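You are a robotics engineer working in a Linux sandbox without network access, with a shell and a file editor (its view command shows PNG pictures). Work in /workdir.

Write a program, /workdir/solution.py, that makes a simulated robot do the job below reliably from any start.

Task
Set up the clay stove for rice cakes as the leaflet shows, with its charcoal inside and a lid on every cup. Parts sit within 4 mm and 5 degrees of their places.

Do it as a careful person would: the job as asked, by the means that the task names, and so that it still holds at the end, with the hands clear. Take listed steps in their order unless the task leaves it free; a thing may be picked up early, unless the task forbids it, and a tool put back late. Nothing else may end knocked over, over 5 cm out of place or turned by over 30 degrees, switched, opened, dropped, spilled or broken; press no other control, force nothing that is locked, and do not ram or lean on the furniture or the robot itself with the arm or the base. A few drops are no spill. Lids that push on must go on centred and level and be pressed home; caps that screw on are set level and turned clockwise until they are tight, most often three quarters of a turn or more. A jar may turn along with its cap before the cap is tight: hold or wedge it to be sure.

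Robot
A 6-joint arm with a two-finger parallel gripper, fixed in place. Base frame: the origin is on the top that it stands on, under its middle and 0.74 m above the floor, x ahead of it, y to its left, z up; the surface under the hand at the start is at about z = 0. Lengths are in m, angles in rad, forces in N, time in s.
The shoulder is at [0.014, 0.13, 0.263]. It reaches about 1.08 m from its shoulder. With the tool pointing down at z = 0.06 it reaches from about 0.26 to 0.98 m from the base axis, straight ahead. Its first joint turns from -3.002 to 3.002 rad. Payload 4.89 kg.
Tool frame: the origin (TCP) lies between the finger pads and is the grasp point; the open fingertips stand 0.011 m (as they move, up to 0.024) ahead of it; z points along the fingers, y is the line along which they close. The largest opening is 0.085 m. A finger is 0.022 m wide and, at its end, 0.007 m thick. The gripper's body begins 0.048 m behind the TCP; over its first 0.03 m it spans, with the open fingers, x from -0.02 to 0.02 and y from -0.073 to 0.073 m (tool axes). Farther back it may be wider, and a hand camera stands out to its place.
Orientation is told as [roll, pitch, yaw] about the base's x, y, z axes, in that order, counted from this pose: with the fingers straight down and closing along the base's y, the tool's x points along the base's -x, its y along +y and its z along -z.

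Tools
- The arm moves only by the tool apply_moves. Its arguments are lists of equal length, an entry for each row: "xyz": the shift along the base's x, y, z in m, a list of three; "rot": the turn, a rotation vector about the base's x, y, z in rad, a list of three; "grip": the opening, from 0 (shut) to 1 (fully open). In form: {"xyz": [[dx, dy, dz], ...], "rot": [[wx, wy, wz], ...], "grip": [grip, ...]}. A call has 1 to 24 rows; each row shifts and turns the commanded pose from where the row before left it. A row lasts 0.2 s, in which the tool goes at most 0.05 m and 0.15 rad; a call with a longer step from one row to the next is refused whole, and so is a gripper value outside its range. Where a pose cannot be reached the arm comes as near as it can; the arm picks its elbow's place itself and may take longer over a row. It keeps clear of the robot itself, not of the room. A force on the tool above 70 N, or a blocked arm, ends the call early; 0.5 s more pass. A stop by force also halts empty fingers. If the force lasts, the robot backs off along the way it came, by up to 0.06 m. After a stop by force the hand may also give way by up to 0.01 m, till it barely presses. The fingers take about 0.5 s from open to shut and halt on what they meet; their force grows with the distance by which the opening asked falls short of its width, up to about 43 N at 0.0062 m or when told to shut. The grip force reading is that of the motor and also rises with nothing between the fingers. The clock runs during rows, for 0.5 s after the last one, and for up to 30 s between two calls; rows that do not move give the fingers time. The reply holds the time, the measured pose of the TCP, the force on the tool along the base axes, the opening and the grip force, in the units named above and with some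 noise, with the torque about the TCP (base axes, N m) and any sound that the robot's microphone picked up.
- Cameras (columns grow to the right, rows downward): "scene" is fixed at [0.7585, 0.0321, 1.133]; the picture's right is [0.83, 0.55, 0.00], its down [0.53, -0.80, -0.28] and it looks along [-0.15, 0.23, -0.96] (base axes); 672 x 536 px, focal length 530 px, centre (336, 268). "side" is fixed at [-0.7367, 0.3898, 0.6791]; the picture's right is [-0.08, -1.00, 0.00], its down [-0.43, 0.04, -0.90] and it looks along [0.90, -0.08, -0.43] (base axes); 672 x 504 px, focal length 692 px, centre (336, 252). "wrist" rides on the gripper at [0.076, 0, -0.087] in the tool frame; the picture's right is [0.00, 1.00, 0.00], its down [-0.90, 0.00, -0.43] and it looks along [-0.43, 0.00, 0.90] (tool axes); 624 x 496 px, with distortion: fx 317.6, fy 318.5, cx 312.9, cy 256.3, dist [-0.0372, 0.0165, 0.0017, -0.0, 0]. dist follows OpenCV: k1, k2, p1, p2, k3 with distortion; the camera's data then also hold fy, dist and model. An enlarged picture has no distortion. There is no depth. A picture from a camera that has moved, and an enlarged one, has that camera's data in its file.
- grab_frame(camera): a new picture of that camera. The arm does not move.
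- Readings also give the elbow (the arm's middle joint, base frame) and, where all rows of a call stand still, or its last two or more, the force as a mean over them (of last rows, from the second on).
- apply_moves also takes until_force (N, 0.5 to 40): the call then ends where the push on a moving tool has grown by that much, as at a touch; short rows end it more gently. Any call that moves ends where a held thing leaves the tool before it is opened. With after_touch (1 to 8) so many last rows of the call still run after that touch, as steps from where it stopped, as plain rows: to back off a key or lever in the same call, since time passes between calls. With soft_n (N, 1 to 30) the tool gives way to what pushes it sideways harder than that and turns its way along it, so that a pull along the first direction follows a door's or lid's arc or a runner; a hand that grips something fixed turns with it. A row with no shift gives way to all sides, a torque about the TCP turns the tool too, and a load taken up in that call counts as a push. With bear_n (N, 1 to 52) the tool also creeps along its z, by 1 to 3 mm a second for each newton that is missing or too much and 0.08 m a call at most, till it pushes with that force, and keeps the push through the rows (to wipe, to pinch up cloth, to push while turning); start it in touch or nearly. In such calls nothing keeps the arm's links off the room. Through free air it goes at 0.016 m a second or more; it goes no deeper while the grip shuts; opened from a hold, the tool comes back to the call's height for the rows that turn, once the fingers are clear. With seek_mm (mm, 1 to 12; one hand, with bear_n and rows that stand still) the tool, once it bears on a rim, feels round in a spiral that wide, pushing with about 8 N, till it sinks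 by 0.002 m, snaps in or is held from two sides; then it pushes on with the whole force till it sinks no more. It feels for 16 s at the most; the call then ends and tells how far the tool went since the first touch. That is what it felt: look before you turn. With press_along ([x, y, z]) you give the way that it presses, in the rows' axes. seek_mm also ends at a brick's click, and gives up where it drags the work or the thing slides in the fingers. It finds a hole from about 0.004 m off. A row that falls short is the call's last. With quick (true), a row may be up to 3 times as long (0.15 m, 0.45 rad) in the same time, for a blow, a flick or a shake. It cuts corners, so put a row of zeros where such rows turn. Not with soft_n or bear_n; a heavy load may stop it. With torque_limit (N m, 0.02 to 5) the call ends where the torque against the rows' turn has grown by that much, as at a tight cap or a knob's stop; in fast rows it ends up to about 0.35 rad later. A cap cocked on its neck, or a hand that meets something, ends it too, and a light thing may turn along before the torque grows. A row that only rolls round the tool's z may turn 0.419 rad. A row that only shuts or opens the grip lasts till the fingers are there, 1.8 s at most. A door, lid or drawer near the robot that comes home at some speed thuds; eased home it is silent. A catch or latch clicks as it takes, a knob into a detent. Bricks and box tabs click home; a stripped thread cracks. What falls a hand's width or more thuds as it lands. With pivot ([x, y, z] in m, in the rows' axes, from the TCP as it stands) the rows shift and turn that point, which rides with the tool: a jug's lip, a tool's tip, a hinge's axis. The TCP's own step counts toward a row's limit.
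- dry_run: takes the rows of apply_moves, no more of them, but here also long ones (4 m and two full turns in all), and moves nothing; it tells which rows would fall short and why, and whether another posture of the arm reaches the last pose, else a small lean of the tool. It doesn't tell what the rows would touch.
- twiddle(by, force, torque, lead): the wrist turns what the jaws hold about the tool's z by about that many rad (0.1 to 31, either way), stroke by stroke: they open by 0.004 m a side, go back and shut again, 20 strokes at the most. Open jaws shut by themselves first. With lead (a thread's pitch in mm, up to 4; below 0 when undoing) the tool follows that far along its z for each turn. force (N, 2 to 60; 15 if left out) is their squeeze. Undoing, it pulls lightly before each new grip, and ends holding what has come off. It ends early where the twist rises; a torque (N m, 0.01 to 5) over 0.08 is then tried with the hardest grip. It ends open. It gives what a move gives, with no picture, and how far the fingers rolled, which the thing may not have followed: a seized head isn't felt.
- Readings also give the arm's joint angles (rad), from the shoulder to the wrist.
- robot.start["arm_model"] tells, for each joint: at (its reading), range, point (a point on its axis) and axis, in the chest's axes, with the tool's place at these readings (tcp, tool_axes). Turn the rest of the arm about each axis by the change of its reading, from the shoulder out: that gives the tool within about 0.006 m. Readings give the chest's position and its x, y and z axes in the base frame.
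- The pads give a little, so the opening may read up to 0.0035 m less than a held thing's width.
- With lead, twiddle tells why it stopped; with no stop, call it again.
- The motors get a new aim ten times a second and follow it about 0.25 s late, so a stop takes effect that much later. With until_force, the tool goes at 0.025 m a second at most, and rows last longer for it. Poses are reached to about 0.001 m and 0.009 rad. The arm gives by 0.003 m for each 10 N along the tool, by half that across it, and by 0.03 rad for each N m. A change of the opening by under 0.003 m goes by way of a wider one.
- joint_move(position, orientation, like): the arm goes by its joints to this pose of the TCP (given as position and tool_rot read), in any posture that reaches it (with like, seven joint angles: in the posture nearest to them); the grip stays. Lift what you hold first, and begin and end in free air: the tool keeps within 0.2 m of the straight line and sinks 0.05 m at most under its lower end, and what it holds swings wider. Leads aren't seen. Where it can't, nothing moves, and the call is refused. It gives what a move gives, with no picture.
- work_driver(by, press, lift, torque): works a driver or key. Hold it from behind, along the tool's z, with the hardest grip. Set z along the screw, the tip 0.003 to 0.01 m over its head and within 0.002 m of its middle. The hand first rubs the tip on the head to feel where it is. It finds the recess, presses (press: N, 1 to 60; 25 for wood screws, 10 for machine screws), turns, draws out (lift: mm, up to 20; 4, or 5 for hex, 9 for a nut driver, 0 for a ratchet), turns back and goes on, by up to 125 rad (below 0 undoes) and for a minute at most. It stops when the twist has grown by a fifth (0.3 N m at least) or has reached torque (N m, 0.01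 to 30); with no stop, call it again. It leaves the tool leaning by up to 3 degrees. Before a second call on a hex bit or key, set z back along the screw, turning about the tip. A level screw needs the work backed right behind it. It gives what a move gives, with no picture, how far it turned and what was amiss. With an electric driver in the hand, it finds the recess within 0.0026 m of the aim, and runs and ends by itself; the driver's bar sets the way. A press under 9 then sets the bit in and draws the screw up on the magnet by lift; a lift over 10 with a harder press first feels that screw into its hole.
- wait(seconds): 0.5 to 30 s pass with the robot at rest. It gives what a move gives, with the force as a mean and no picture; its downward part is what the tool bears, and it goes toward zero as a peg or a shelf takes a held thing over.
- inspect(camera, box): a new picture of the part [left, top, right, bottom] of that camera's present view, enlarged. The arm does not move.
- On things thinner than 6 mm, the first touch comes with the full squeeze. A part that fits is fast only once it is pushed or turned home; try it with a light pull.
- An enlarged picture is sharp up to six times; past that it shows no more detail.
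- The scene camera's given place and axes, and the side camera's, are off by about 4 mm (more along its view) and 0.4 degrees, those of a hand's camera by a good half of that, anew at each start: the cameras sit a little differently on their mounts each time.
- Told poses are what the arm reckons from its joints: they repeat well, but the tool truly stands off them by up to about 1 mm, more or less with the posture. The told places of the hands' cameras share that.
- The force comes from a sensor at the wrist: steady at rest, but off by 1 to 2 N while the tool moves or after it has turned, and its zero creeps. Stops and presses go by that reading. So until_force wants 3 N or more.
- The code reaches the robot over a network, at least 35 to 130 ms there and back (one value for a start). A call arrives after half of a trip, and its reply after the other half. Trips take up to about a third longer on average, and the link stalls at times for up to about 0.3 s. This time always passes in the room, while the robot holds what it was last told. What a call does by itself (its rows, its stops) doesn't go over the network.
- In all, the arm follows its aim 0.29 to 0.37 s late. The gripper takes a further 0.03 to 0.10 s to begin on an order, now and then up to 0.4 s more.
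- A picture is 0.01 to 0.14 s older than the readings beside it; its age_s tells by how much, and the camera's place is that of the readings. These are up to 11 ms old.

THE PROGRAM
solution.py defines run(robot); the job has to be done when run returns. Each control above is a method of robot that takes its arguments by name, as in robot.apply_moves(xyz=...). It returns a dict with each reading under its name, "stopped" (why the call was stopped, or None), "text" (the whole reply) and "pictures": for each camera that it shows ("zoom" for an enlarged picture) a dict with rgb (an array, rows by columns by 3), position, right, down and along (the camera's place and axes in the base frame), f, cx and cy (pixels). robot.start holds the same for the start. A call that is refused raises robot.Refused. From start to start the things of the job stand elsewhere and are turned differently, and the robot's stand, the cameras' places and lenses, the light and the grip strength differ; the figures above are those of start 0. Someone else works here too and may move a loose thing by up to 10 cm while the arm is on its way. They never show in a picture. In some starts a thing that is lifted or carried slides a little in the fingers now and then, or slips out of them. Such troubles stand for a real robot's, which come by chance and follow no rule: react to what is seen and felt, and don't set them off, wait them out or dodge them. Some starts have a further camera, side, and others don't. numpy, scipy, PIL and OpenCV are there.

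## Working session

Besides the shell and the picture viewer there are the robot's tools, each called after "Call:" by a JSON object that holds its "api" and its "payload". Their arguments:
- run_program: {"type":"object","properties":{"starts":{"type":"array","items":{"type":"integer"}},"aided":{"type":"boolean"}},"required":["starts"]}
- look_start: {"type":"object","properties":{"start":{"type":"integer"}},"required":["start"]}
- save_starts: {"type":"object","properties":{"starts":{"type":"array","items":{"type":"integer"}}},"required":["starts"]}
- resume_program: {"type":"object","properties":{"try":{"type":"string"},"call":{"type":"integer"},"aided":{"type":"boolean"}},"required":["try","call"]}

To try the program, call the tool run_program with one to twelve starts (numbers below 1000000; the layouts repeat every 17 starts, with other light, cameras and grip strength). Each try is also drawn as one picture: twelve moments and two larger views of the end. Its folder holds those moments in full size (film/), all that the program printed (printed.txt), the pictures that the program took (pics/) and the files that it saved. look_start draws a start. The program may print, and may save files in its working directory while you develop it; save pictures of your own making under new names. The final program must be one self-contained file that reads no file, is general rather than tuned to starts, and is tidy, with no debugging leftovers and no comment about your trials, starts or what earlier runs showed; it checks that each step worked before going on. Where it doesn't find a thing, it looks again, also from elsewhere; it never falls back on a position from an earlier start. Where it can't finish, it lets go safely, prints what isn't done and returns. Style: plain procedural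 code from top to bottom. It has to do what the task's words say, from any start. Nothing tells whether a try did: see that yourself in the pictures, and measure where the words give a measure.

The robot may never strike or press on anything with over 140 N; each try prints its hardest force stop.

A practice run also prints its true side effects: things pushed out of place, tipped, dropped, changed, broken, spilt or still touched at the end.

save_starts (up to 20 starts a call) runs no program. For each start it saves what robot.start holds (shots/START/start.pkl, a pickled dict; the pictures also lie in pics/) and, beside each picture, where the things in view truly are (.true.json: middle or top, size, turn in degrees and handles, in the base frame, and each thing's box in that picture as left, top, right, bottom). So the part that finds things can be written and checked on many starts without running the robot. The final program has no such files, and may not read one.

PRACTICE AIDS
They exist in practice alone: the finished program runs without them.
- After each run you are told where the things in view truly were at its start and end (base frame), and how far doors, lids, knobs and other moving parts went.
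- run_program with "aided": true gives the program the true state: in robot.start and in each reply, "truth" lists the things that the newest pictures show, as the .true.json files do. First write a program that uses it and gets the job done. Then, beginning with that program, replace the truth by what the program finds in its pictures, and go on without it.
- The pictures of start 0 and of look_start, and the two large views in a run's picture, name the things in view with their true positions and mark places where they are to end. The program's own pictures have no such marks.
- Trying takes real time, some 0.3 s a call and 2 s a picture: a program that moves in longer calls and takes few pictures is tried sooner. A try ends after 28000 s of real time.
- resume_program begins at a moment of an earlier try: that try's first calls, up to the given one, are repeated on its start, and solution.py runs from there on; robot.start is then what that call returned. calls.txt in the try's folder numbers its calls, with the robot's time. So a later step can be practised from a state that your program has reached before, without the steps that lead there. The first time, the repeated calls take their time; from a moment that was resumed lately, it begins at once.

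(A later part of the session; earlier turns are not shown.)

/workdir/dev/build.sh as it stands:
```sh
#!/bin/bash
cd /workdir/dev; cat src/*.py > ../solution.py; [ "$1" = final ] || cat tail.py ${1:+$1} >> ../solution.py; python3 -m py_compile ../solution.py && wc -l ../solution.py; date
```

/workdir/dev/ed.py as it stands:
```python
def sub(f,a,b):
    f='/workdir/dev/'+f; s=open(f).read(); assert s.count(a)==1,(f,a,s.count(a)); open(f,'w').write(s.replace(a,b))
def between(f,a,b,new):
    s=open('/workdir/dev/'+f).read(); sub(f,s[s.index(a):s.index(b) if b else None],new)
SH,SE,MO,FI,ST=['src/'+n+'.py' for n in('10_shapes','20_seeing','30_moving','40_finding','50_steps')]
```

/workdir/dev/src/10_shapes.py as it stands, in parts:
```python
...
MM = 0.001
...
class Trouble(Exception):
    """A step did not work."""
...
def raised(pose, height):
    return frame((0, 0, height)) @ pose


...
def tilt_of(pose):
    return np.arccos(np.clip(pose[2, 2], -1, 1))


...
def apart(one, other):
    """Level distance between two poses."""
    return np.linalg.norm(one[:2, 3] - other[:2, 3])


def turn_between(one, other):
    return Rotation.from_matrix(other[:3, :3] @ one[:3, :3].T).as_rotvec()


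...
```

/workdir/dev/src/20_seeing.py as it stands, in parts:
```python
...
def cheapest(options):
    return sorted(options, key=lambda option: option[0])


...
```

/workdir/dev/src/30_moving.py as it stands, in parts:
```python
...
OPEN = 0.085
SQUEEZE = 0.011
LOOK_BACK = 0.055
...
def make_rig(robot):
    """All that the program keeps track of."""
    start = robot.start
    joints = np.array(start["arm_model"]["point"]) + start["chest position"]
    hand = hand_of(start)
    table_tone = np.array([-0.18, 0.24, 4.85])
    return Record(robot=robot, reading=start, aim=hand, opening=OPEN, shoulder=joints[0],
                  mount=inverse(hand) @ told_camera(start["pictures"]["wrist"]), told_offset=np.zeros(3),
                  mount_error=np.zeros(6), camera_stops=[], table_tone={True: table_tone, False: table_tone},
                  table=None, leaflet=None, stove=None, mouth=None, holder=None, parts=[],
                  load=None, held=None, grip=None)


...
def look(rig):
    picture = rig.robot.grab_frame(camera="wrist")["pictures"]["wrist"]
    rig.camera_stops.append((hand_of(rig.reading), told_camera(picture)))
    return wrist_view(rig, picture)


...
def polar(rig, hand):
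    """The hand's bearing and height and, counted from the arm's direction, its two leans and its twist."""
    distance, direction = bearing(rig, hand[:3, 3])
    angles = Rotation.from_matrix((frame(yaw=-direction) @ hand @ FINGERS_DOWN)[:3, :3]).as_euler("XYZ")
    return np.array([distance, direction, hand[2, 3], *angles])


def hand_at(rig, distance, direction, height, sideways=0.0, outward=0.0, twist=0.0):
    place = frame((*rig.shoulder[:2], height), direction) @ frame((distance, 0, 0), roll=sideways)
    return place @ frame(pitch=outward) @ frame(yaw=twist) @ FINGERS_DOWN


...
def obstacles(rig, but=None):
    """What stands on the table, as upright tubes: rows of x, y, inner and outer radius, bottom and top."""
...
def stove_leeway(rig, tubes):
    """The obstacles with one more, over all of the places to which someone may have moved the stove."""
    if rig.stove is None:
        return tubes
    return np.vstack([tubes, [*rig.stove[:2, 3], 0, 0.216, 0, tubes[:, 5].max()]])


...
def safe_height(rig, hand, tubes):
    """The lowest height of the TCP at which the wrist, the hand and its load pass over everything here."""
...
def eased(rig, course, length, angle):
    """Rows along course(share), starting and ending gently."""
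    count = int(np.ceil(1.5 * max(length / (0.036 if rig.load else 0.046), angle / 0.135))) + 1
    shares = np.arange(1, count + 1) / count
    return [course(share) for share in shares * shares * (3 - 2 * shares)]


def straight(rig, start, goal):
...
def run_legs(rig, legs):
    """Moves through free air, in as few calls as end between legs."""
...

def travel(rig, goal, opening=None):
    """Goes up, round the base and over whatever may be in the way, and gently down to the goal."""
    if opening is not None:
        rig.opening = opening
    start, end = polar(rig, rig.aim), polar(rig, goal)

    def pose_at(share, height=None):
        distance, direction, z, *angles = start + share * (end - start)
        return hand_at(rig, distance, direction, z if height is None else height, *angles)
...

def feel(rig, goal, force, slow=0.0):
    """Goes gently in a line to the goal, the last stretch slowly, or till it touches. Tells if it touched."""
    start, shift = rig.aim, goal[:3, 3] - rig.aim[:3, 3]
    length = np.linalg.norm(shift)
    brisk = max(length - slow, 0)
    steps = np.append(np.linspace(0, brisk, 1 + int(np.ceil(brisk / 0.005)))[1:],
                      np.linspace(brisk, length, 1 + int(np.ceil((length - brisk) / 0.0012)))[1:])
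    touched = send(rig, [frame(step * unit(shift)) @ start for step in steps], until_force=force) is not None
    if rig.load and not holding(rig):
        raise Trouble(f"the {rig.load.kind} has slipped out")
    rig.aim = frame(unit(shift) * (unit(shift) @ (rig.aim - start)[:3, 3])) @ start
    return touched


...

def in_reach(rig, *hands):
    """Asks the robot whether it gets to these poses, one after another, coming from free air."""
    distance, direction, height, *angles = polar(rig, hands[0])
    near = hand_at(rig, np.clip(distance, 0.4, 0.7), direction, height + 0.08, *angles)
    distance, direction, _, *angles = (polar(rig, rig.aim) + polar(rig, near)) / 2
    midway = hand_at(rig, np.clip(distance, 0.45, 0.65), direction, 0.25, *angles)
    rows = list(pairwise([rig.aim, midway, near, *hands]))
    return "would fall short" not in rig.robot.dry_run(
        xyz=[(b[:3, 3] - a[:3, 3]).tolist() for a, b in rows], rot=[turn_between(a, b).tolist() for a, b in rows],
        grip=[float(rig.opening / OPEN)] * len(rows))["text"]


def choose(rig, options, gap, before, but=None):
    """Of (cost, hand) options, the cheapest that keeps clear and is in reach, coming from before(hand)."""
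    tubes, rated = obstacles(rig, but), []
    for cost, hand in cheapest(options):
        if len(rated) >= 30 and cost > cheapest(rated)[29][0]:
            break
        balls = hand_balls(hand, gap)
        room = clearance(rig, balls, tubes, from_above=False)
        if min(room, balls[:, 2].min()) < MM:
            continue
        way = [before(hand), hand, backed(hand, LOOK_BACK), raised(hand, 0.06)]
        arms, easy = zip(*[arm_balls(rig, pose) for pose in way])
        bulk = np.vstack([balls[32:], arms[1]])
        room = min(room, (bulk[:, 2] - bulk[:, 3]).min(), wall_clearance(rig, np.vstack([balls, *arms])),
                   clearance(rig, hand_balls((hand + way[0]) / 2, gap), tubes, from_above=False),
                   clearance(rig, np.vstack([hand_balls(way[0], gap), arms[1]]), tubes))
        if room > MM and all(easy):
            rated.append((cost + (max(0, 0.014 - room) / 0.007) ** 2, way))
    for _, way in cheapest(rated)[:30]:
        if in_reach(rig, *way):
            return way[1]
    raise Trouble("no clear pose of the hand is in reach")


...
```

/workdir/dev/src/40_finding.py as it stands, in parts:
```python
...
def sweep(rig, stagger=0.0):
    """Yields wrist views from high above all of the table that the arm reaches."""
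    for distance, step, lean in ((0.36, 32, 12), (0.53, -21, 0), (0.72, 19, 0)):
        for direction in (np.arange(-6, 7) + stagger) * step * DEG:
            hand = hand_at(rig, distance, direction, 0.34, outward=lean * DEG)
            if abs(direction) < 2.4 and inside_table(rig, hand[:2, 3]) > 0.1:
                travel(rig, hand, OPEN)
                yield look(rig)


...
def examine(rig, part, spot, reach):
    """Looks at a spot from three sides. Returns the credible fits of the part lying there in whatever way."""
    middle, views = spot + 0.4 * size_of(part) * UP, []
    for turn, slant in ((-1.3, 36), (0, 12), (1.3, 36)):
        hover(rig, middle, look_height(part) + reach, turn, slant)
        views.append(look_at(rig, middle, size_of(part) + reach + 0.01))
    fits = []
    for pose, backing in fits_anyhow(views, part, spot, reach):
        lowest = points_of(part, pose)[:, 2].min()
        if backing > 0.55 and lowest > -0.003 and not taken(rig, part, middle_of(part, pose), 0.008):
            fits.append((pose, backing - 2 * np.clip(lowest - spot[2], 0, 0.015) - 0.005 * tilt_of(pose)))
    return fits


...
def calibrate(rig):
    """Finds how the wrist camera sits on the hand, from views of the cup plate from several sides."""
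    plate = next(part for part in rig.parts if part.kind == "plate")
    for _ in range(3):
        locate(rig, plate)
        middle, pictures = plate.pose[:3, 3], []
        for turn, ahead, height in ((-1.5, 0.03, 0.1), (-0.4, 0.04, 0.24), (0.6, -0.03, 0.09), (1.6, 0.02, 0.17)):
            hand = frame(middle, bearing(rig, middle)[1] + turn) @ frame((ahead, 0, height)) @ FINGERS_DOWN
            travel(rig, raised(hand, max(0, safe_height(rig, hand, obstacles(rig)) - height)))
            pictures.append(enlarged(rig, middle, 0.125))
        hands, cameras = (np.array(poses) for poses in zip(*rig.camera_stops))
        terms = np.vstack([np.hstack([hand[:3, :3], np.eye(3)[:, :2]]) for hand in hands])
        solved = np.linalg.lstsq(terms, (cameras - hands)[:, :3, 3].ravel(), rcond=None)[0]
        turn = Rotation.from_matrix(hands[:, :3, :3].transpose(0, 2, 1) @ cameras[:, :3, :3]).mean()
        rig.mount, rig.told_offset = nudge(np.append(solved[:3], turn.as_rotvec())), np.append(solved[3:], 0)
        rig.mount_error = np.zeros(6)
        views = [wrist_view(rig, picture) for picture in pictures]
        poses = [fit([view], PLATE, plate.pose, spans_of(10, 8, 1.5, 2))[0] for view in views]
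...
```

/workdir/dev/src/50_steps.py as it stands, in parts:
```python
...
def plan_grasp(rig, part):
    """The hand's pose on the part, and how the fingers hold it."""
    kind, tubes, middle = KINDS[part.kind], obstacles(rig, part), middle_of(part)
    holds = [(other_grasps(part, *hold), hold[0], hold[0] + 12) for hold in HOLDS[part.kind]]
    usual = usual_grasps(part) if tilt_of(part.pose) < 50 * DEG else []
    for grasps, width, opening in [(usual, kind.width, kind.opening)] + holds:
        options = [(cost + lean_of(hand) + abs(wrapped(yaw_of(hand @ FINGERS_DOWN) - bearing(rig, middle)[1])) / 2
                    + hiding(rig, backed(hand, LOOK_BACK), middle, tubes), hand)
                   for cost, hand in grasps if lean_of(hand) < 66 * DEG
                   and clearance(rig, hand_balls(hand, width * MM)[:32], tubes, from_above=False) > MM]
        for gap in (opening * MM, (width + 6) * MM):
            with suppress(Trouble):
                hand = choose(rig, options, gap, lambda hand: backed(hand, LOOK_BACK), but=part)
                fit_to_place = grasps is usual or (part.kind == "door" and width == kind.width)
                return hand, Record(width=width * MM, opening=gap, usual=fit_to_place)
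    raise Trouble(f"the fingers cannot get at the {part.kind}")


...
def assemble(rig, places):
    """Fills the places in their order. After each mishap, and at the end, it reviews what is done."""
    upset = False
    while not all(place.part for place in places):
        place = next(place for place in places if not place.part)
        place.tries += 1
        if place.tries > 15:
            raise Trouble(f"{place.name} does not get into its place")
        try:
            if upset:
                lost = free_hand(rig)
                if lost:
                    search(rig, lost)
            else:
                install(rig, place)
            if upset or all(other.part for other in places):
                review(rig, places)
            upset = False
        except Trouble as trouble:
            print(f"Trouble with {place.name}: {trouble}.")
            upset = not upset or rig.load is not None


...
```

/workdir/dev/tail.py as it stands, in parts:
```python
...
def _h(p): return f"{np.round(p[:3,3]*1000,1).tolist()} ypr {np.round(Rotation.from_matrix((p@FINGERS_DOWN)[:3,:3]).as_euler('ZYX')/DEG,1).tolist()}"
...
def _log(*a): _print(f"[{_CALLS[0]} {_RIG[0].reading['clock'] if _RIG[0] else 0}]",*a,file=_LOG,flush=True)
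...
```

```bash
cd /workdir/dev; cp -r src src_v4; cat > e30.py <<'E'
from ed import *
sub(MO,"SQUEEZE = 0.011","SQUEEZE = 0.016")
sub(MO,"load=None, held=None, grip=None)","load=None, held=None, grip=None, chosen=hand, unlucky=[])")
between(MO,"def travel(","def feel(",'''def reaches(rig, poses):
    """Asks the robot whether it gets to these poses, one after another."""
    rows = list(pairwise([rig.aim, *poses]))
    return "would fall short" not in rig.robot.dry_run(
        xyz=[(b[:3, 3] - a[:3, 3]).tolist() for a, b in rows], rot=[turn_between(a, b).tolist() for a, b in rows],
        grip=[float(rig.opening / OPEN)] * len(rows))["text"]


def arc(rig, goal, pulls):
    """Rows from above the hand to above the goal, round the base and over whatever may be in the way.

    The pulls draw the arc's start, middle and end that far toward the middle of the arm's range.
    """
    start, end = polar(rig, rig.aim), polar(rig, goal)

    def pose_at(share, height=None):
        distance, direction, z, *angles = start + share * (end - start)
        pull = np.interp(share, (0, 0.5, 1), pulls)
        return hand_at(rig, np.clip(0.6, distance - pull, distance + pull), direction, height or z, *angles)

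    shares, tubes = np.linspace(0, 1, 41), stove_leeway(rig, obstacles(rig))
    heights = np.array([max(safe_height(rig, pose_at(s), tubes), pose_at(s)[2, 3]) for s in shares])
    stride = 2 * apart(rig.aim, goal) * abs(shares[:, None] - shares)
    heights = (heights - stride).max(1)
    for _ in range(300):
        heights[1:-1] = np.maximum(heights[1:-1], (heights[:-2] + heights[2:]) / 2)
    poses = [pose_at(s, z) for s, z in zip(shares, heights)]
    efforts = np.cumsum([0] + [max(np.linalg.norm(b[:3, 3] - a[:3, 3]), np.linalg.norm(turn_between(a, b)) / 2.9,
                                   1e-9) for a, b in pairwise(poses)])

    def course(share):
        share = np.interp(share * efforts[-1], efforts, shares)
        return pose_at(share, np.interp(share, shares, heights))

    return poses[:1] + eased(rig, course, efforts[-1], 0)


def travel(rig, goal, opening=None):
    """Goes up, along the most direct arc that is in reach, and gently down to the goal."""
    if opening is not None:
        rig.opening = opening
    for pulls in sorted(product((0, 0.04, 0.11), repeat=3), key=lambda pulls: np.dot(pulls, (2, 1, 2))):
        top, *rows = arc(rig, goal, pulls)
        rises = [raised(rig.aim, max(0, 0.08 - rig.aim[2, 3])), top] if pulls[0] else [top]
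        if reaches(rig, rises + rows[::1 + len(rows) // 20] + [rows[-1], goal]):
            break
    else:
        raise Trouble("the arm finds no way there")
    legs = [straight(rig, a, b) for a, b in pairwise([rig.aim] + rises) if np.linalg.norm((b - a)[:3, 3]) > MM]
    run_legs(rig, legs + [rows])
    if np.linalg.norm((goal - rows[-1])[:3, 3]) > 0.1 * MM and feel(rig, goal, 6):
        raise Trouble("the hand met something on its way down")


''')
between(MO,"def in_reach(","def choose(",'''def in_reach(rig, *hands):
    """Whether the arm gets to these poses, one after another, coming from free air."""
    distance, direction, height, *angles = polar(rig, hands[0])
    near = hand_at(rig, np.clip(distance, 0.4, 0.7), direction, height + 0.08, *angles)
    distance, direction, _, *angles = (polar(rig, rig.aim) + polar(rig, near)) / 2
    return reaches(rig, [hand_at(rig, np.clip(distance, 0.45, 0.65), direction, 0.25, *angles), near, *hands])


def bad_record(rig, hand):
    """A cost for the mishaps that came with a pose like this one."""
    return 1.5 * sum(np.linalg.norm((hand - other) * [1, 1, 1, 10]) < 0.6 for other in rig.unlucky)


''')
sub(MO,"    for cost, hand in cheapest(options):\n        if len(rated)","    for cost, hand in cheapest((cost + bad_record(rig, hand), hand) for cost, hand in options):\n        if len(rated)")
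sub(MO,"""            return way[1]
""","""            rig.chosen = way[1]
            return rig.chosen
""")
sub(ST,"""            upset = not upset or""","""            rig.unlucky.append(rig.chosen)
            upset = not upset or""")
sub(FI,"""    fits = []
    for pose, backing in fits_anyhow""","""    fits, doubt = [], 0.03 if part.kind == "grate" else 0.005
    for pose, backing in fits_anyhow""")
sub(FI,"- 0.005 * tilt_of(pose)","- doubt * tilt_of(pose)")
E
python3 e30.py
cat >> tail.py <<'E'
_arc=arc
def arc(rig,goal,pulls):
    if any(pulls): _log("  PULLS",pulls,_h(rig.aim),"->",_h(goal))
    return _arc(rig,goal,pulls)
E
./build.sh
```

```text
1718 ../solution.py
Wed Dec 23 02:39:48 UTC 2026
```

```bash
cd /workdir/dev; cat > e31.py <<'E'
from ed import *
sub(FI,"""                travel(rig, hand, OPEN)
                yield look(rig)""","""                with suppress(Trouble):
                    travel(rig, hand, OPEN)
                yield look(rig)""")
sub(FI,"""            travel(rig, raised(hand, max(0, safe_height(rig, hand, obstacles(rig)) - height)))
""","""            with suppress(Trouble):
                travel(rig, raised(hand, max(0, safe_height(rig, hand, obstacles(rig)) - height)))
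""")
E
python3 e31.py; ./build.sh
```

```text
1720 ../solution.py
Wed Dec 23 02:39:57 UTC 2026
```

Call:
{"api": "run_program", "payload": {"starts": [49,53,54,55,56,57,58,59,60,66,83,100]}}

```text
start 49: the program ran to its end; ended at 615 s after 475 calls; force stops 0; side effects: none; picture: runs/019_start49/film.png
truly, at the start (base frame, m): clay stove middle [0.538, 0.346, 0.07], turned 5.0 degrees; fire grate middle [0.089, 0.215, 0.012], turned 0.0 degrees; charcoal briquette middle [0.339, 0.116, 0.023], turned -8.0 degrees; cup plate middle [0.254, 0.386, 0.006], turned 13.0 degrees; clay cup middle [0.642, 0.092, 0.012], turned -2.0 degrees; clay lid middle [0.718, 0.37, 0.016], turned 1.0 degrees; clay cup middle [0.757, 0.138, 0.012], turned 36.0 degrees; clay lid middle [0.81, 0.375, 0.016], turned 25.0 degrees; clay cup middle [0.859, 0.124, 0.012], turned 94.0 degrees; clay lid middle [0.9, 0.375, 0.016], turned 50.0 degrees; clay cup middle [0.719, 0.276, 0.012], turned 108.0 degrees; clay lid middle [0.716, 0.452, 0.016], turned 74.0 degrees; clay cup middle [0.806, 0.266, 0.012], turned 165.0 degrees; clay lid middle [0.81, 0.465, 0.016], turned 100.0 degrees; clay cup middle [0.944, 0.261, 0.012], turned -161.0 degrees; clay lid middle [0.895, 0.494, 0.016], turned 99.0 degrees
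truly, at the end (base frame, m): clay stove middle [0.538, 0.346, 0.07], turned 5.0 degrees; fire grate middle [0.536, 0.362, 0.062], turned 5.0 degrees; charcoal briquette middle [0.535, 0.362, 0.083], turned -4.0 degrees; cup plate middle [0.537, 0.362, 0.131], turned 5.0 degrees; clay cup middle [0.537, 0.363, 0.134], turned -3.0 degrees; clay lid middle [0.537, 0.362, 0.156], turned 1.0 degrees; clay cup middle [0.543, 0.291, 0.134], turned 66.0 degrees; clay lid middle [0.608, 0.346, 0.156], turned 24.0 degrees; clay cup middle [0.489, 0.417, 0.134], turned 83.0 degrees; clay lid middle [0.489, 0.417, 0.156], turned 51.0 degrees; clay cup middle [0.607, 0.346, 0.134], turned 108.0 degrees; clay lid middle [0.543, 0.291, 0.156], turned 74.0 degrees; clay cup middle [0.574, 0.424, 0.134], turned 164.0 degrees; clay lid middle [0.573, 0.424, 0.156], turned 100.0 degrees; clay cup middle [0.47, 0.334, 0.134], turned -162.0 degrees; clay lid middle [0.47, 0.334, 0.156], turned 99.0 degrees
The stove is set up.

start 53: the program ran to its end; ended at 616 s after 466 calls; force stops 0; side effects: none; picture: runs/019_start53/film.png
truly, at the start (base frame, m): clay stove middle [0.542, 0.261, 0.07], turned -3.0 degrees; fire grate middle [0.129, 0.207, 0.012], turned -4.0 degrees; charcoal briquette middle [0.267, 0.204, 0.023], turned 1.0 degrees; cup plate middle [0.263, 0.365, 0.006], turned 2.0 degrees; clay cup middle [0.72, 0.195, 0.012], turned 0.0 degrees; clay lid middle [0.724, 0.373, 0.016], turned 2.0 degrees; clay cup middle [0.807, 0.09, 0.012], turned 41.0 degrees; clay lid middle [0.81, 0.375, 0.016], turned 25.0 degrees; clay cup middle [0.941, 0.19, 0.012], turned 56.0 degrees; clay lid middle [0.9, 0.375, 0.016], turned 50.0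 degrees; clay cup middle [0.72, 0.285, 0.012], turned 120.0 degrees; clay lid middle [0.705, 0.465, 0.016], turned 68.0 degrees; clay cup middle [0.81, 0.285, 0.012], turned 160.0 degrees; clay lid middle [0.798, 0.468, 0.016], turned 81.0 degrees; clay cup middle [0.797, 0.189, 0.012], turned -173.0 degrees; clay lid middle [0.838, 0.555, 0.016], turned 96.0 degrees
truly, at the end (base frame, m): clay stove middle [0.542, 0.261, 0.07], turned -3.0 degrees; fire grate middle [0.543, 0.277, 0.062], turned -3.0 degrees; charcoal briquette middle [0.543, 0.278, 0.083], turned 2.0 degrees; cup plate middle [0.543, 0.277, 0.131], turned -3.0 degrees; clay cup middle [0.544, 0.278, 0.134], turned 0.0 degrees; clay lid middle [0.544, 0.278, 0.156], turned 2.0 degrees; clay cup middle [0.611, 0.252, 0.134], turned 40.0 degrees; clay lid middle [0.611, 0.252, 0.156], turned 24.0 degrees; clay cup middle [0.473, 0.259, 0.134], turned 56.0 degrees; clay lid middle [0.505, 0.338, 0.156], turned 50.0 degrees; clay cup middle [0.54, 0.206, 0.134], turned 120.0 degrees; clay lid middle [0.541, 0.207, 0.156], turned 69.0 degrees; clay cup middle [0.504, 0.337, 0.134], turned 130.0 degrees; clay lid middle [0.59, 0.334, 0.156], turned 81.0 degrees; clay cup middle [0.589, 0.334, 0.134], turned -173.0 degrees; clay lid middle [0.474, 0.259, 0.156], turned 96.0 degrees
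The stove is set up.

start 54: the program ran to its end; ended at 608 s after 466 calls; force stops 0; side effects: none; picture: runs/019_start54/film.png
truly, at the start (base frame, m): clay stove middle [0.524, 0.349, 0.07], turned 0.0 degrees; fire grate middle [0.126, 0.225, 0.012], turned -33.0 degrees; charcoal briquette middle [0.329, 0.158, 0.023], turned -36.0 degrees; cup plate middle [0.235, 0.38, 0.006], turned 11.0 degrees; clay cup middle [0.709, 0.173, 0.012], turned -8.0 degrees; clay lid middle [0.708, 0.377, 0.016], turned -3.0 degrees; clay cup middle [0.805, 0.18, 0.012], turned 50.0 degrees; clay lid middle [0.81, 0.375, 0.016], turned 25.0 degrees; clay cup middle [0.951, 0.193, 0.012], turned 60.0 degrees; clay lid middle [0.9, 0.375, 0.016], turned 50.0 degrees; clay cup middle [0.697, 0.268, 0.012], turned 117.0 degrees; clay lid middle [0.699, 0.468, 0.016], turned 75.0 degrees; clay cup middle [0.802, 0.282, 0.012], turned 161.0 degrees; clay lid middle [0.81, 0.49, 0.016], turned 95.0 degrees; clay cup middle [0.923, 0.285, 0.012], turned -171.0 degrees; clay lid middle [0.921, 0.491, 0.016], turned 146.0 degrees
truly, at the end (base frame, m): clay stove middle [0.524, 0.349, 0.07], turned 0.0 degrees; fire grate middle [0.525, 0.365, 0.062], turned -30.0 degrees; charcoal briquette middle [0.525, 0.365, 0.083], turned -36.0 degrees; cup plate middle [0.525, 0.365, 0.131], turned 0.0 degrees; clay cup middle [0.525, 0.365, 0.134], turned -7.0 degrees; clay lid middle [0.525, 0.366, 0.156], turned -3.0 degrees; clay cup middle [0.593, 0.343, 0.134], turned 51.0 degrees; clay lid middle [0.594, 0.343, 0.156], turned 25.0 degrees; clay cup middle [0.456, 0.343, 0.134], turned 60.0 degrees; clay lid middle [0.482, 0.423, 0.156], turned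 50.0 degrees; clay cup middle [0.525, 0.294, 0.134], turned 138.0 degrees; clay lid middle [0.525, 0.294, 0.156], turned 75.0 degrees; clay cup middle [0.567, 0.424, 0.134], turned 161.0 degrees; clay lid middle [0.567, 0.424, 0.156], turned 95.0 degrees; clay cup middle [0.482, 0.423, 0.134], turned 169.0 degrees; clay lid middle [0.456, 0.343, 0.156], turned 146.0 degrees
The stove is set up.

start 55: the program ran to its end; ended at 630 s after 502 calls; force stops 0; side effects: none; picture: runs/019_start55/film.png
truly, at the start (base frame, m): clay stove middle [0.531, 0.333, 0.07], turned -2.0 degrees; fire grate middle [0.101, 0.215, 0.012], turned -11.0 degrees; charcoal briquette middle [0.34, 0.138, 0.023], turned -8.0 degrees; cup plate middle [0.252, 0.363, 0.006], turned 4.0 degrees; clay cup middle [0.629, 0.084, 0.012], turned 21.0 degrees; clay lid middle [0.72, 0.375, 0.016], turned 0.0 degrees; clay cup middle [0.73, 0.123, 0.012], turned 17.0 degrees; clay lid middle [0.81, 0.375, 0.016], turned 25.0 degrees; clay cup middle [0.873, 0.173, 0.012], turned 96.0 degrees; clay lid middle [0.9, 0.375, 0.016], turned 50.0 degrees; clay cup middle [0.715, 0.225, 0.012], turned 110.0 degrees; clay lid middle [0.715, 0.469, 0.016], turned 75.0 degrees; clay cup middle [0.809, 0.279, 0.012], turned 155.0 degrees; clay lid middle [0.81, 0.465, 0.016], turned 100.0 degrees; clay cup middle [0.928, 0.288, 0.012], turned 171.0 degrees; clay lid middle [0.837, 0.575, 0.016], turned 122.0 degrees
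truly, at the end (base frame, m): clay stove middle [0.531, 0.333, 0.07], turned -2.0 degrees; fire grate middle [0.532, 0.348, 0.062], turned -2.0 degrees; charcoal briquette middle [0.532, 0.348, 0.083], turned -9.0 degrees; cup plate middle [0.533, 0.348, 0.131], turned -3.0 degrees; clay cup middle [0.533, 0.349, 0.134], turned 21.0 degrees; clay lid middle [0.533, 0.349, 0.156], turned 0.0 degrees; clay cup middle [0.53, 0.276, 0.134], turned 47.0 degrees; clay lid middle [0.601, 0.323, 0.156], turned 25.0 degrees; clay cup middle [0.492, 0.408, 0.134], turned 76.0 degrees; clay lid middle [0.492, 0.408, 0.156], turned 50.0 degrees; clay cup middle [0.6, 0.323, 0.134], turned 110.0 degrees; clay lid middle [0.531, 0.277, 0.156], turned 75.0 degrees; clay cup middle [0.577, 0.405, 0.134], turned 155.0 degrees; clay lid middle [0.577, 0.405, 0.156], turned 110.0 degrees; clay cup middle [0.464, 0.328, 0.134], turned 170.0 degrees; clay lid middle [0.464, 0.328, 0.156], turned 122.0 degrees
The stove is set up.

start 56: the program ran to its end; ended at 633 s after 472 calls; force stops 0; side effects: none; picture: runs/019_start56/film.png
truly, at the start (base frame, m): clay stove middle [0.534, 0.324, 0.07], turned 2.0 degrees; fire grate middle [0.144, 0.198, 0.012], turned 18.0 degrees; charcoal briquette middle [0.337, 0.092, 0.023], turned -20.0 degrees; cup plate middle [0.194, 0.395, 0.006], turned -4.0 degrees; clay cup middle [0.618, 0.132, 0.012], turned -5.0 degrees; clay lid middle [0.72, 0.375, 0.016], turned 0.0 degrees; clay cup middle [0.776, 0.117, 0.012], turned 34.0 degrees; clay lid middle [0.81, 0.375, 0.016], turned 25.0 degrees; clay cup middle [0.937, 0.167, 0.012], turned 110.0 degrees; clay lid middle [0.9, 0.375, 0.016], turned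 50.0 degrees; clay cup middle [0.718, 0.255, 0.012], turned 116.0 degrees; clay lid middle [0.722, 0.464, 0.016], turned 82.0 degrees; clay cup middle [0.81, 0.285, 0.012], turned 160.0 degrees; clay lid middle [0.813, 0.463, 0.016], turned 95.0 degrees; clay cup middle [0.911, 0.279, 0.012], turned -154.0 degrees; clay lid middle [0.905, 0.521, 0.016], turned 91.0 degrees
truly, at the end (base frame, m): clay stove middle [0.534, 0.324, 0.07], turned 2.0 degrees; fire grate middle [0.534, 0.339, 0.062], turned 2.0 degrees; charcoal briquette middle [0.534, 0.339, 0.083], turned -23.0 degrees; cup plate middle [0.534, 0.338, 0.131], turned 2.0 degrees; clay cup middle [0.534, 0.339, 0.134], turned -5.0 degrees; clay lid middle [0.534, 0.339, 0.156], turned 0.0 degrees; clay cup middle [0.603, 0.32, 0.134], turned 35.0 degrees; clay lid middle [0.603, 0.32, 0.156], turned 25.0 degrees; clay cup middle [0.489, 0.396, 0.134], turned 103.0 degrees; clay lid middle [0.49, 0.395, 0.156], turned 52.0 degrees; clay cup middle [0.537, 0.267, 0.134], turned 136.0 degrees; clay lid middle [0.537, 0.268, 0.156], turned 82.0 degrees; clay cup middle [0.574, 0.399, 0.134], turned 160.0 degrees; clay lid middle [0.574, 0.399, 0.156], turned 95.0 degrees; clay cup middle [0.466, 0.314, 0.134], turned -154.0 degrees; clay lid middle [0.466, 0.315, 0.156], turned 88.0 degrees
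The stove is set up.

start 57: the program ran to its end; ended at 674 s after 511 calls; force stops 0; side effects: none; picture: runs/019_start57/film.png
truly, at the start (base frame, m): clay stove middle [0.518, 0.329, 0.07], turned 0.0 degrees; fire grate middle [0.207, 0.082, 0.012], turned 5.0 degrees; charcoal briquette middle [0.239, 0.19, 0.023], turned 0.0 degrees; cup plate middle [0.215, 0.385, 0.006], turned 12.0 degrees; clay cup middle [0.664, 0.086, 0.012], turned 2.0 degrees; clay lid middle [0.709, 0.378, 0.016], turned 7.0 degrees; clay cup middle [0.759, 0.125, 0.012], turned 64.0 degrees; clay lid middle [0.811, 0.376, 0.016], turned 14.0 degrees; clay cup middle [0.901, 0.112, 0.012], turned 85.0 degrees; clay lid middle [0.9, 0.375, 0.016], turned 50.0 degrees; clay cup middle [0.702, 0.214, 0.012], turned 94.0 degrees; clay lid middle [0.726, 0.463, 0.016], turned 82.0 degrees; clay cup middle [0.793, 0.269, 0.012], turned 167.0 degrees; clay lid middle [0.813, 0.468, 0.016], turned 96.0 degrees; clay cup middle [0.901, 0.246, 0.012], turned -133.0 degrees; clay lid middle [0.884, 0.577, 0.016], turned 139.0 degrees
truly, at the end (base frame, m): clay stove middle [0.518, 0.329, 0.07], turned 0.0 degrees; fire grate middle [0.519, 0.344, 0.062], turned 0.0 degrees; charcoal briquette middle [0.519, 0.344, 0.083], turned -4.0 degrees; cup plate middle [0.519, 0.344, 0.131], turned 0.0 degrees; clay cup middle [0.52, 0.344, 0.134], turned 2.0 degrees; clay lid middle [0.52, 0.345, 0.156], turned 6.0 degrees; clay cup middle [0.589, 0.323, 0.134], turned 64.0 degrees; clay lid middle [0.589, 0.323, 0.156], turned 14.0 degrees; clay cup middle [0.477, 0.403, 0.134], turned 75.0 degrees; clay lid middle [0.477, 0.402, 0.156], turned 50.0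 degrees; clay cup middle [0.52, 0.273, 0.134], turned 114.0 degrees; clay lid middle [0.521, 0.272, 0.156], turned 82.0 degrees; clay cup middle [0.562, 0.403, 0.134], turned 167.0 degrees; clay lid middle [0.563, 0.403, 0.156], turned 96.0 degrees; clay cup middle [0.451, 0.322, 0.134], turned -139.0 degrees; clay lid middle [0.452, 0.322, 0.156], turned 138.0 degrees
The stove is set up.

start 58: the program ran to its end; ended at 629 s after 459 calls; force stops 0; side effects: none; picture: runs/019_start58/film.png
truly, at the start (base frame, m): clay stove middle [0.535, 0.253, 0.07], turned 0.0 degrees; fire grate middle [0.122, 0.229, 0.012], turned 16.0 degrees; charcoal briquette middle [0.273, 0.212, 0.023], turned -7.0 degrees; cup plate middle [0.221, 0.389, 0.006], turned -10.0 degrees; clay cup middle [0.612, 0.073, 0.012], turned 5.0 degrees; clay lid middle [0.71, 0.373, 0.016], turned -5.0 degrees; clay cup middle [0.781, 0.188, 0.012], turned 15.0 degrees; clay lid middle [0.81, 0.375, 0.016], turned 25.0 degrees; clay cup middle [0.861, 0.1, 0.012], turned 104.0 degrees; clay lid middle [0.9, 0.375, 0.016], turned 50.0 degrees; clay cup middle [0.708, 0.281, 0.012], turned 122.0 degrees; clay lid middle [0.679, 0.456, 0.016], turned 86.0 degrees; clay cup middle [0.8, 0.272, 0.012], turned 173.0 degrees; clay lid middle [0.81, 0.537, 0.016], turned 84.0 degrees; clay cup middle [0.927, 0.286, 0.012], turned -168.0 degrees; clay lid middle [0.907, 0.544, 0.016], turned 127.0 degrees
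truly, at the end (base frame, m): clay stove middle [0.535, 0.253, 0.07], turned 0.0 degrees; fire grate middle [0.535, 0.268, 0.062], turned 30.0 degrees; charcoal briquette middle [0.535, 0.268, 0.083], turned -7.0 degrees; cup plate middle [0.536, 0.268, 0.131], turned 0.0 degrees; clay cup middle [0.535, 0.269, 0.134], turned 5.0 degrees; clay lid middle [0.535, 0.269, 0.156], turned -4.0 degrees; clay cup middle [0.604, 0.247, 0.134], turned 15.0 degrees; clay lid middle [0.604, 0.247, 0.156], turned 24.0 degrees; clay cup middle [0.493, 0.327, 0.134], turned 84.0 degrees; clay lid middle [0.578, 0.327, 0.156], turned 50.0 degrees; clay cup middle [0.535, 0.197, 0.134], turned 122.0 degrees; clay lid middle [0.534, 0.196, 0.156], turned 91.0 degrees; clay cup middle [0.578, 0.327, 0.134], turned 173.0 degrees; clay lid middle [0.493, 0.326, 0.156], turned 84.0 degrees; clay cup middle [0.467, 0.247, 0.134], turned -168.0 degrees; clay lid middle [0.468, 0.247, 0.156], turned 128.0 degrees
The stove is set up.

start 59: the program ran to its end; ended at 588 s after 439 calls; force stops 0; side effects: none; picture: runs/019_start59/film.png
truly, at the start (base frame, m): clay stove middle [0.52, 0.334, 0.07], turned 2.0 degrees; fire grate middle [0.099, 0.274, 0.012], turned -36.0 degrees; charcoal briquette middle [0.355, 0.201, 0.023], turned -11.0 degrees; cup plate middle [0.265, 0.361, 0.006], turned 2.0 degrees; clay cup middle [0.659, 0.143, 0.012], turned -2.0 degrees; clay lid middle [0.717, 0.374, 0.016], turned 2.0 degrees; clay cup middle [0.743, 0.093, 0.012], turned 26.0 degrees; clay lid middle [0.81, 0.375, 0.016], turned 25.0 degrees; clay cup middle [0.926, 0.169, 0.012], turned 72.0 degrees; clay lid middle [0.9, 0.375, 0.016], turned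 50.0 degrees; clay cup middle [0.712, 0.27, 0.012], turned 126.0 degrees; clay lid middle [0.723, 0.467, 0.016], turned 71.0 degrees; clay cup middle [0.808, 0.225, 0.012], turned -180.0 degrees; clay lid middle [0.81, 0.465, 0.016], turned 100.0 degrees; clay cup middle [0.926, 0.273, 0.012], turned -143.0 degrees; clay lid middle [0.901, 0.554, 0.016], turned 140.0 degrees
truly, at the end (base frame, m): clay stove middle [0.52, 0.334, 0.07], turned 2.0 degrees; fire grate middle [0.52, 0.35, 0.062], turned -28.0 degrees; charcoal briquette middle [0.52, 0.35, 0.083], turned -11.0 degrees; cup plate middle [0.52, 0.35, 0.131], turned 2.0 degrees; clay cup middle [0.521, 0.35, 0.134], turned -3.0 degrees; clay lid middle [0.521, 0.351, 0.156], turned 2.0 degrees; clay cup middle [0.523, 0.279, 0.134], turned 56.0 degrees; clay lid middle [0.59, 0.33, 0.156], turned 25.0 degrees; clay cup middle [0.476, 0.407, 0.134], turned 62.0 degrees; clay lid middle [0.476, 0.407, 0.156], turned 50.0 degrees; clay cup middle [0.589, 0.33, 0.134], turned 126.0 degrees; clay lid middle [0.522, 0.279, 0.156], turned 70.0 degrees; clay cup middle [0.561, 0.41, 0.134], turned -179.0 degrees; clay lid middle [0.561, 0.411, 0.156], turned 100.0 degrees; clay cup middle [0.453, 0.326, 0.134], turned -144.0 degrees; clay lid middle [0.453, 0.326, 0.156], turned 141.0 degrees
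The stove is set up.

start 60: the program ran to its end; ended at 736 s after 536 calls; force stops 0; side effects: none; picture: runs/019_start60/film.png
truly, at the start (base frame, m): clay stove middle [0.54, 0.287, 0.07], turned -4.0 degrees; fire grate middle [0.109, 0.187, 0.012], turned 6.0 degrees; charcoal briquette middle [0.308, 0.084, 0.023], turned 3.0 degrees; cup plate middle [0.231, 0.375, 0.006], turned 7.0 degrees; clay cup middle [0.647, 0.091, 0.012], turned -17.0 degrees; clay lid middle [0.72, 0.375, 0.016], turned 0.0 degrees; clay cup middle [0.78, 0.193, 0.012], turned 45.0 degrees; clay lid middle [0.8, 0.37, 0.016], turned 2.0 degrees; clay cup middle [0.79, 0.083, 0.012], turned 52.0 degrees; clay lid middle [0.9, 0.375, 0.016], turned 50.0 degrees; clay cup middle [0.72, 0.285, 0.012], turned 120.0 degrees; clay lid middle [0.72, 0.463, 0.016], turned 81.0 degrees; clay cup middle [0.81, 0.285, 0.012], turned 160.0 degrees; clay lid middle [0.809, 0.452, 0.016], turned 98.0 degrees; clay cup middle [0.929, 0.253, 0.012], turned 178.0 degrees; clay lid middle [0.932, 0.507, 0.016], turned 108.0 degrees
truly, at the end (base frame, m): clay stove middle [0.54, 0.287, 0.07], turned -4.0 degrees; fire grate middle [0.542, 0.303, 0.062], turned -34.0 degrees; charcoal briquette middle [0.543, 0.302, 0.083], turned 4.0 degrees; cup plate middle [0.542, 0.302, 0.131], turned -3.0 degrees; clay cup middle [0.542, 0.303, 0.134], turned -17.0 degrees; clay lid middle [0.542, 0.303, 0.156], turned -1.0 degrees; clay cup middle [0.587, 0.359, 0.134], turned 45.0 degrees; clay lid middle [0.609, 0.278, 0.156], turned 12.0 degrees; clay cup middle [0.609, 0.277, 0.134], turned 27.0 degrees; clay lid middle [0.504, 0.364, 0.156], turned 50.0 degrees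; clay cup middle [0.538, 0.231, 0.134], turned 120.0 degrees; clay lid middle [0.538, 0.232, 0.156], turned 80.0 degrees; clay cup middle [0.503, 0.364, 0.134], turned 129.0 degrees; clay lid middle [0.589, 0.359, 0.156], turned 98.0 degrees; clay cup middle [0.472, 0.285, 0.134], turned 178.0 degrees; clay lid middle [0.473, 0.285, 0.156], turned 109.0 degrees
The stove is set up.

start 66: the program ran to its end; ended at 614 s after 481 calls; force stops 0; side effects: none; picture: runs/019_start66/film.png
truly, at the start (base frame, m): clay stove middle [0.538, 0.346, 0.07], turned 5.0 degrees; fire grate middle [0.089, 0.215, 0.012], turned 0.0 degrees; charcoal briquette middle [0.339, 0.116, 0.023], turned -8.0 degrees; cup plate middle [0.254, 0.386, 0.006], turned 13.0 degrees; clay cup middle [0.642, 0.092, 0.012], turned -2.0 degrees; clay lid middle [0.718, 0.37, 0.016], turned 1.0 degrees; clay cup middle [0.757, 0.138, 0.012], turned 36.0 degrees; clay lid middle [0.81, 0.375, 0.016], turned 25.0 degrees; clay cup middle [0.859, 0.124, 0.012], turned 94.0 degrees; clay lid middle [0.9, 0.375, 0.016], turned 50.0 degrees; clay cup middle [0.719, 0.276, 0.012], turned 108.0 degrees; clay lid middle [0.716, 0.452, 0.016], turned 74.0 degrees; clay cup middle [0.806, 0.266, 0.012], turned 165.0 degrees; clay lid middle [0.81, 0.465, 0.016], turned 100.0 degrees; clay cup middle [0.944, 0.261, 0.012], turned -161.0 degrees; clay lid middle [0.895, 0.494, 0.016], turned 99.0 degrees
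truly, at the end (base frame, m): clay stove middle [0.538, 0.346, 0.07], turned 5.0 degrees; fire grate middle [0.536, 0.362, 0.062], turned 6.0 degrees; charcoal briquette middle [0.537, 0.362, 0.083], turned -8.0 degrees; cup plate middle [0.537, 0.362, 0.131], turned 5.0 degrees; clay cup middle [0.538, 0.362, 0.134], turned -2.0 degrees; clay lid middle [0.538, 0.362, 0.156], turned 1.0 degrees; clay cup middle [0.544, 0.29, 0.134], turned 76.0 degrees; clay lid middle [0.608, 0.347, 0.156], turned 25.0 degrees; clay cup middle [0.489, 0.416, 0.134], turned 84.0 degrees; clay lid middle [0.49, 0.416, 0.156], turned 51.0 degrees; clay cup middle [0.607, 0.347, 0.134], turned 108.0 degrees; clay lid middle [0.544, 0.291, 0.156], turned 74.0 degrees; clay cup middle [0.574, 0.424, 0.134], turned 165.0 degrees; clay lid middle [0.575, 0.424, 0.156], turned 100.0 degrees; clay cup middle [0.471, 0.333, 0.134], turned -161.0 degrees; clay lid middle [0.472, 0.334, 0.156], turned 100.0 degrees
The stove is set up.

start 83: the program ran to its end; ended at 592 s after 451 calls; force stops 0; side effects: none; picture: runs/019_start83/film.png
truly, at the start (base frame, m): clay stove middle [0.538, 0.346, 0.07], turned 5.0 degrees; fire grate middle [0.089, 0.215, 0.012], turned 0.0 degrees; charcoal briquette middle [0.339, 0.116, 0.023], turned -8.0 degrees; cup plate middle [0.254, 0.386, 0.006], turned 13.0 degrees; clay cup middle [0.642, 0.092, 0.012], turned -2.0 degrees; clay lid middle [0.718, 0.37, 0.016], turned 1.0 degrees; clay cup middle [0.757, 0.138, 0.012], turned 36.0 degrees; clay lid middle [0.81, 0.375, 0.016], turned 25.0 degrees; clay cup middle [0.859, 0.124, 0.012], turned 94.0 degrees; clay lid middle [0.9, 0.375, 0.016], turned 50.0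 degrees; clay cup middle [0.719, 0.276, 0.012], turned 108.0 degrees; clay lid middle [0.716, 0.452, 0.016], turned 74.0 degrees; clay cup middle [0.806, 0.266, 0.012], turned 165.0 degrees; clay lid middle [0.81, 0.465, 0.016], turned 100.0 degrees; clay cup middle [0.944, 0.261, 0.012], turned -161.0 degrees; clay lid middle [0.895, 0.494, 0.016], turned 99.0 degrees
truly, at the end (base frame, m): clay stove middle [0.538, 0.346, 0.07], turned 5.0 degrees; fire grate middle [0.537, 0.362, 0.062], turned 5.0 degrees; charcoal briquette middle [0.536, 0.361, 0.083], turned -8.0 degrees; cup plate middle [0.537, 0.362, 0.131], turned 5.0 degrees; clay cup middle [0.537, 0.362, 0.134], turned -3.0 degrees; clay lid middle [0.538, 0.362, 0.156], turned 1.0 degrees; clay cup middle [0.544, 0.291, 0.134], turned 76.0 degrees; clay lid middle [0.607, 0.347, 0.156], turned 25.0 degrees; clay cup middle [0.489, 0.416, 0.134], turned 83.0 degrees; clay lid middle [0.49, 0.416, 0.156], turned 50.0 degrees; clay cup middle [0.607, 0.347, 0.134], turned 108.0 degrees; clay lid middle [0.544, 0.291, 0.156], turned 74.0 degrees; clay cup middle [0.574, 0.424, 0.134], turned 165.0 degrees; clay lid middle [0.574, 0.424, 0.156], turned 100.0 degrees; clay cup middle [0.471, 0.333, 0.134], turned -162.0 degrees; clay lid middle [0.471, 0.333, 0.156], turned 100.0 degrees
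The stove is set up.

start 100: the program ran to its end; ended at 597 s after 452 calls; force stops 0; side effects: none; picture: runs/019_start100/film.png
truly, at the start (base frame, m): clay stove middle [0.538, 0.346, 0.07], turned 5.0 degrees; fire grate middle [0.089, 0.215, 0.012], turned 0.0 degrees; charcoal briquette middle [0.339, 0.116, 0.023], turned -8.0 degrees; cup plate middle [0.254, 0.386, 0.006], turned 13.0 degrees; clay cup middle [0.642, 0.092, 0.012], turned -2.0 degrees; clay lid middle [0.718, 0.37, 0.016], turned 1.0 degrees; clay cup middle [0.757, 0.138, 0.012], turned 36.0 degrees; clay lid middle [0.81, 0.375, 0.016], turned 25.0 degrees; clay cup middle [0.859, 0.124, 0.012], turned 94.0 degrees; clay lid middle [0.9, 0.375, 0.016], turned 50.0 degrees; clay cup middle [0.719, 0.276, 0.012], turned 108.0 degrees; clay lid middle [0.716, 0.452, 0.016], turned 74.0 degrees; clay cup middle [0.806, 0.266, 0.012], turned 165.0 degrees; clay lid middle [0.81, 0.465, 0.016], turned 100.0 degrees; clay cup middle [0.944, 0.261, 0.012], turned -161.0 degrees; clay lid middle [0.895, 0.494, 0.016], turned 99.0 degrees
truly, at the end (base frame, m): clay stove middle [0.538, 0.346, 0.07], turned 5.0 degrees; fire grate middle [0.536, 0.361, 0.062], turned 5.0 degrees; charcoal briquette middle [0.536, 0.361, 0.083], turned -8.0 degrees; cup plate middle [0.537, 0.362, 0.131], turned 5.0 degrees; clay cup middle [0.537, 0.362, 0.134], turned -3.0 degrees; clay lid middle [0.537, 0.362, 0.156], turned 1.0 degrees; clay cup middle [0.543, 0.291, 0.134], turned 76.0 degrees; clay lid middle [0.607, 0.346, 0.156], turned 25.0 degrees; clay cup middle [0.489, 0.417, 0.134], turned 84.0 degrees; clay lid middle [0.49, 0.418, 0.156], turned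 50.0 degrees; clay cup middle [0.607, 0.346, 0.134], turned 108.0 degrees; clay lid middle [0.543, 0.292, 0.156], turned 74.0 degrees; clay cup middle [0.574, 0.424, 0.134], turned 165.0 degrees; clay lid middle [0.575, 0.425, 0.156], turned 100.0 degrees; clay cup middle [0.47, 0.335, 0.134], turned -162.0 degrees; clay lid middle [0.471, 0.335, 0.156], turned 100.0 degrees
The stove is set up.
```

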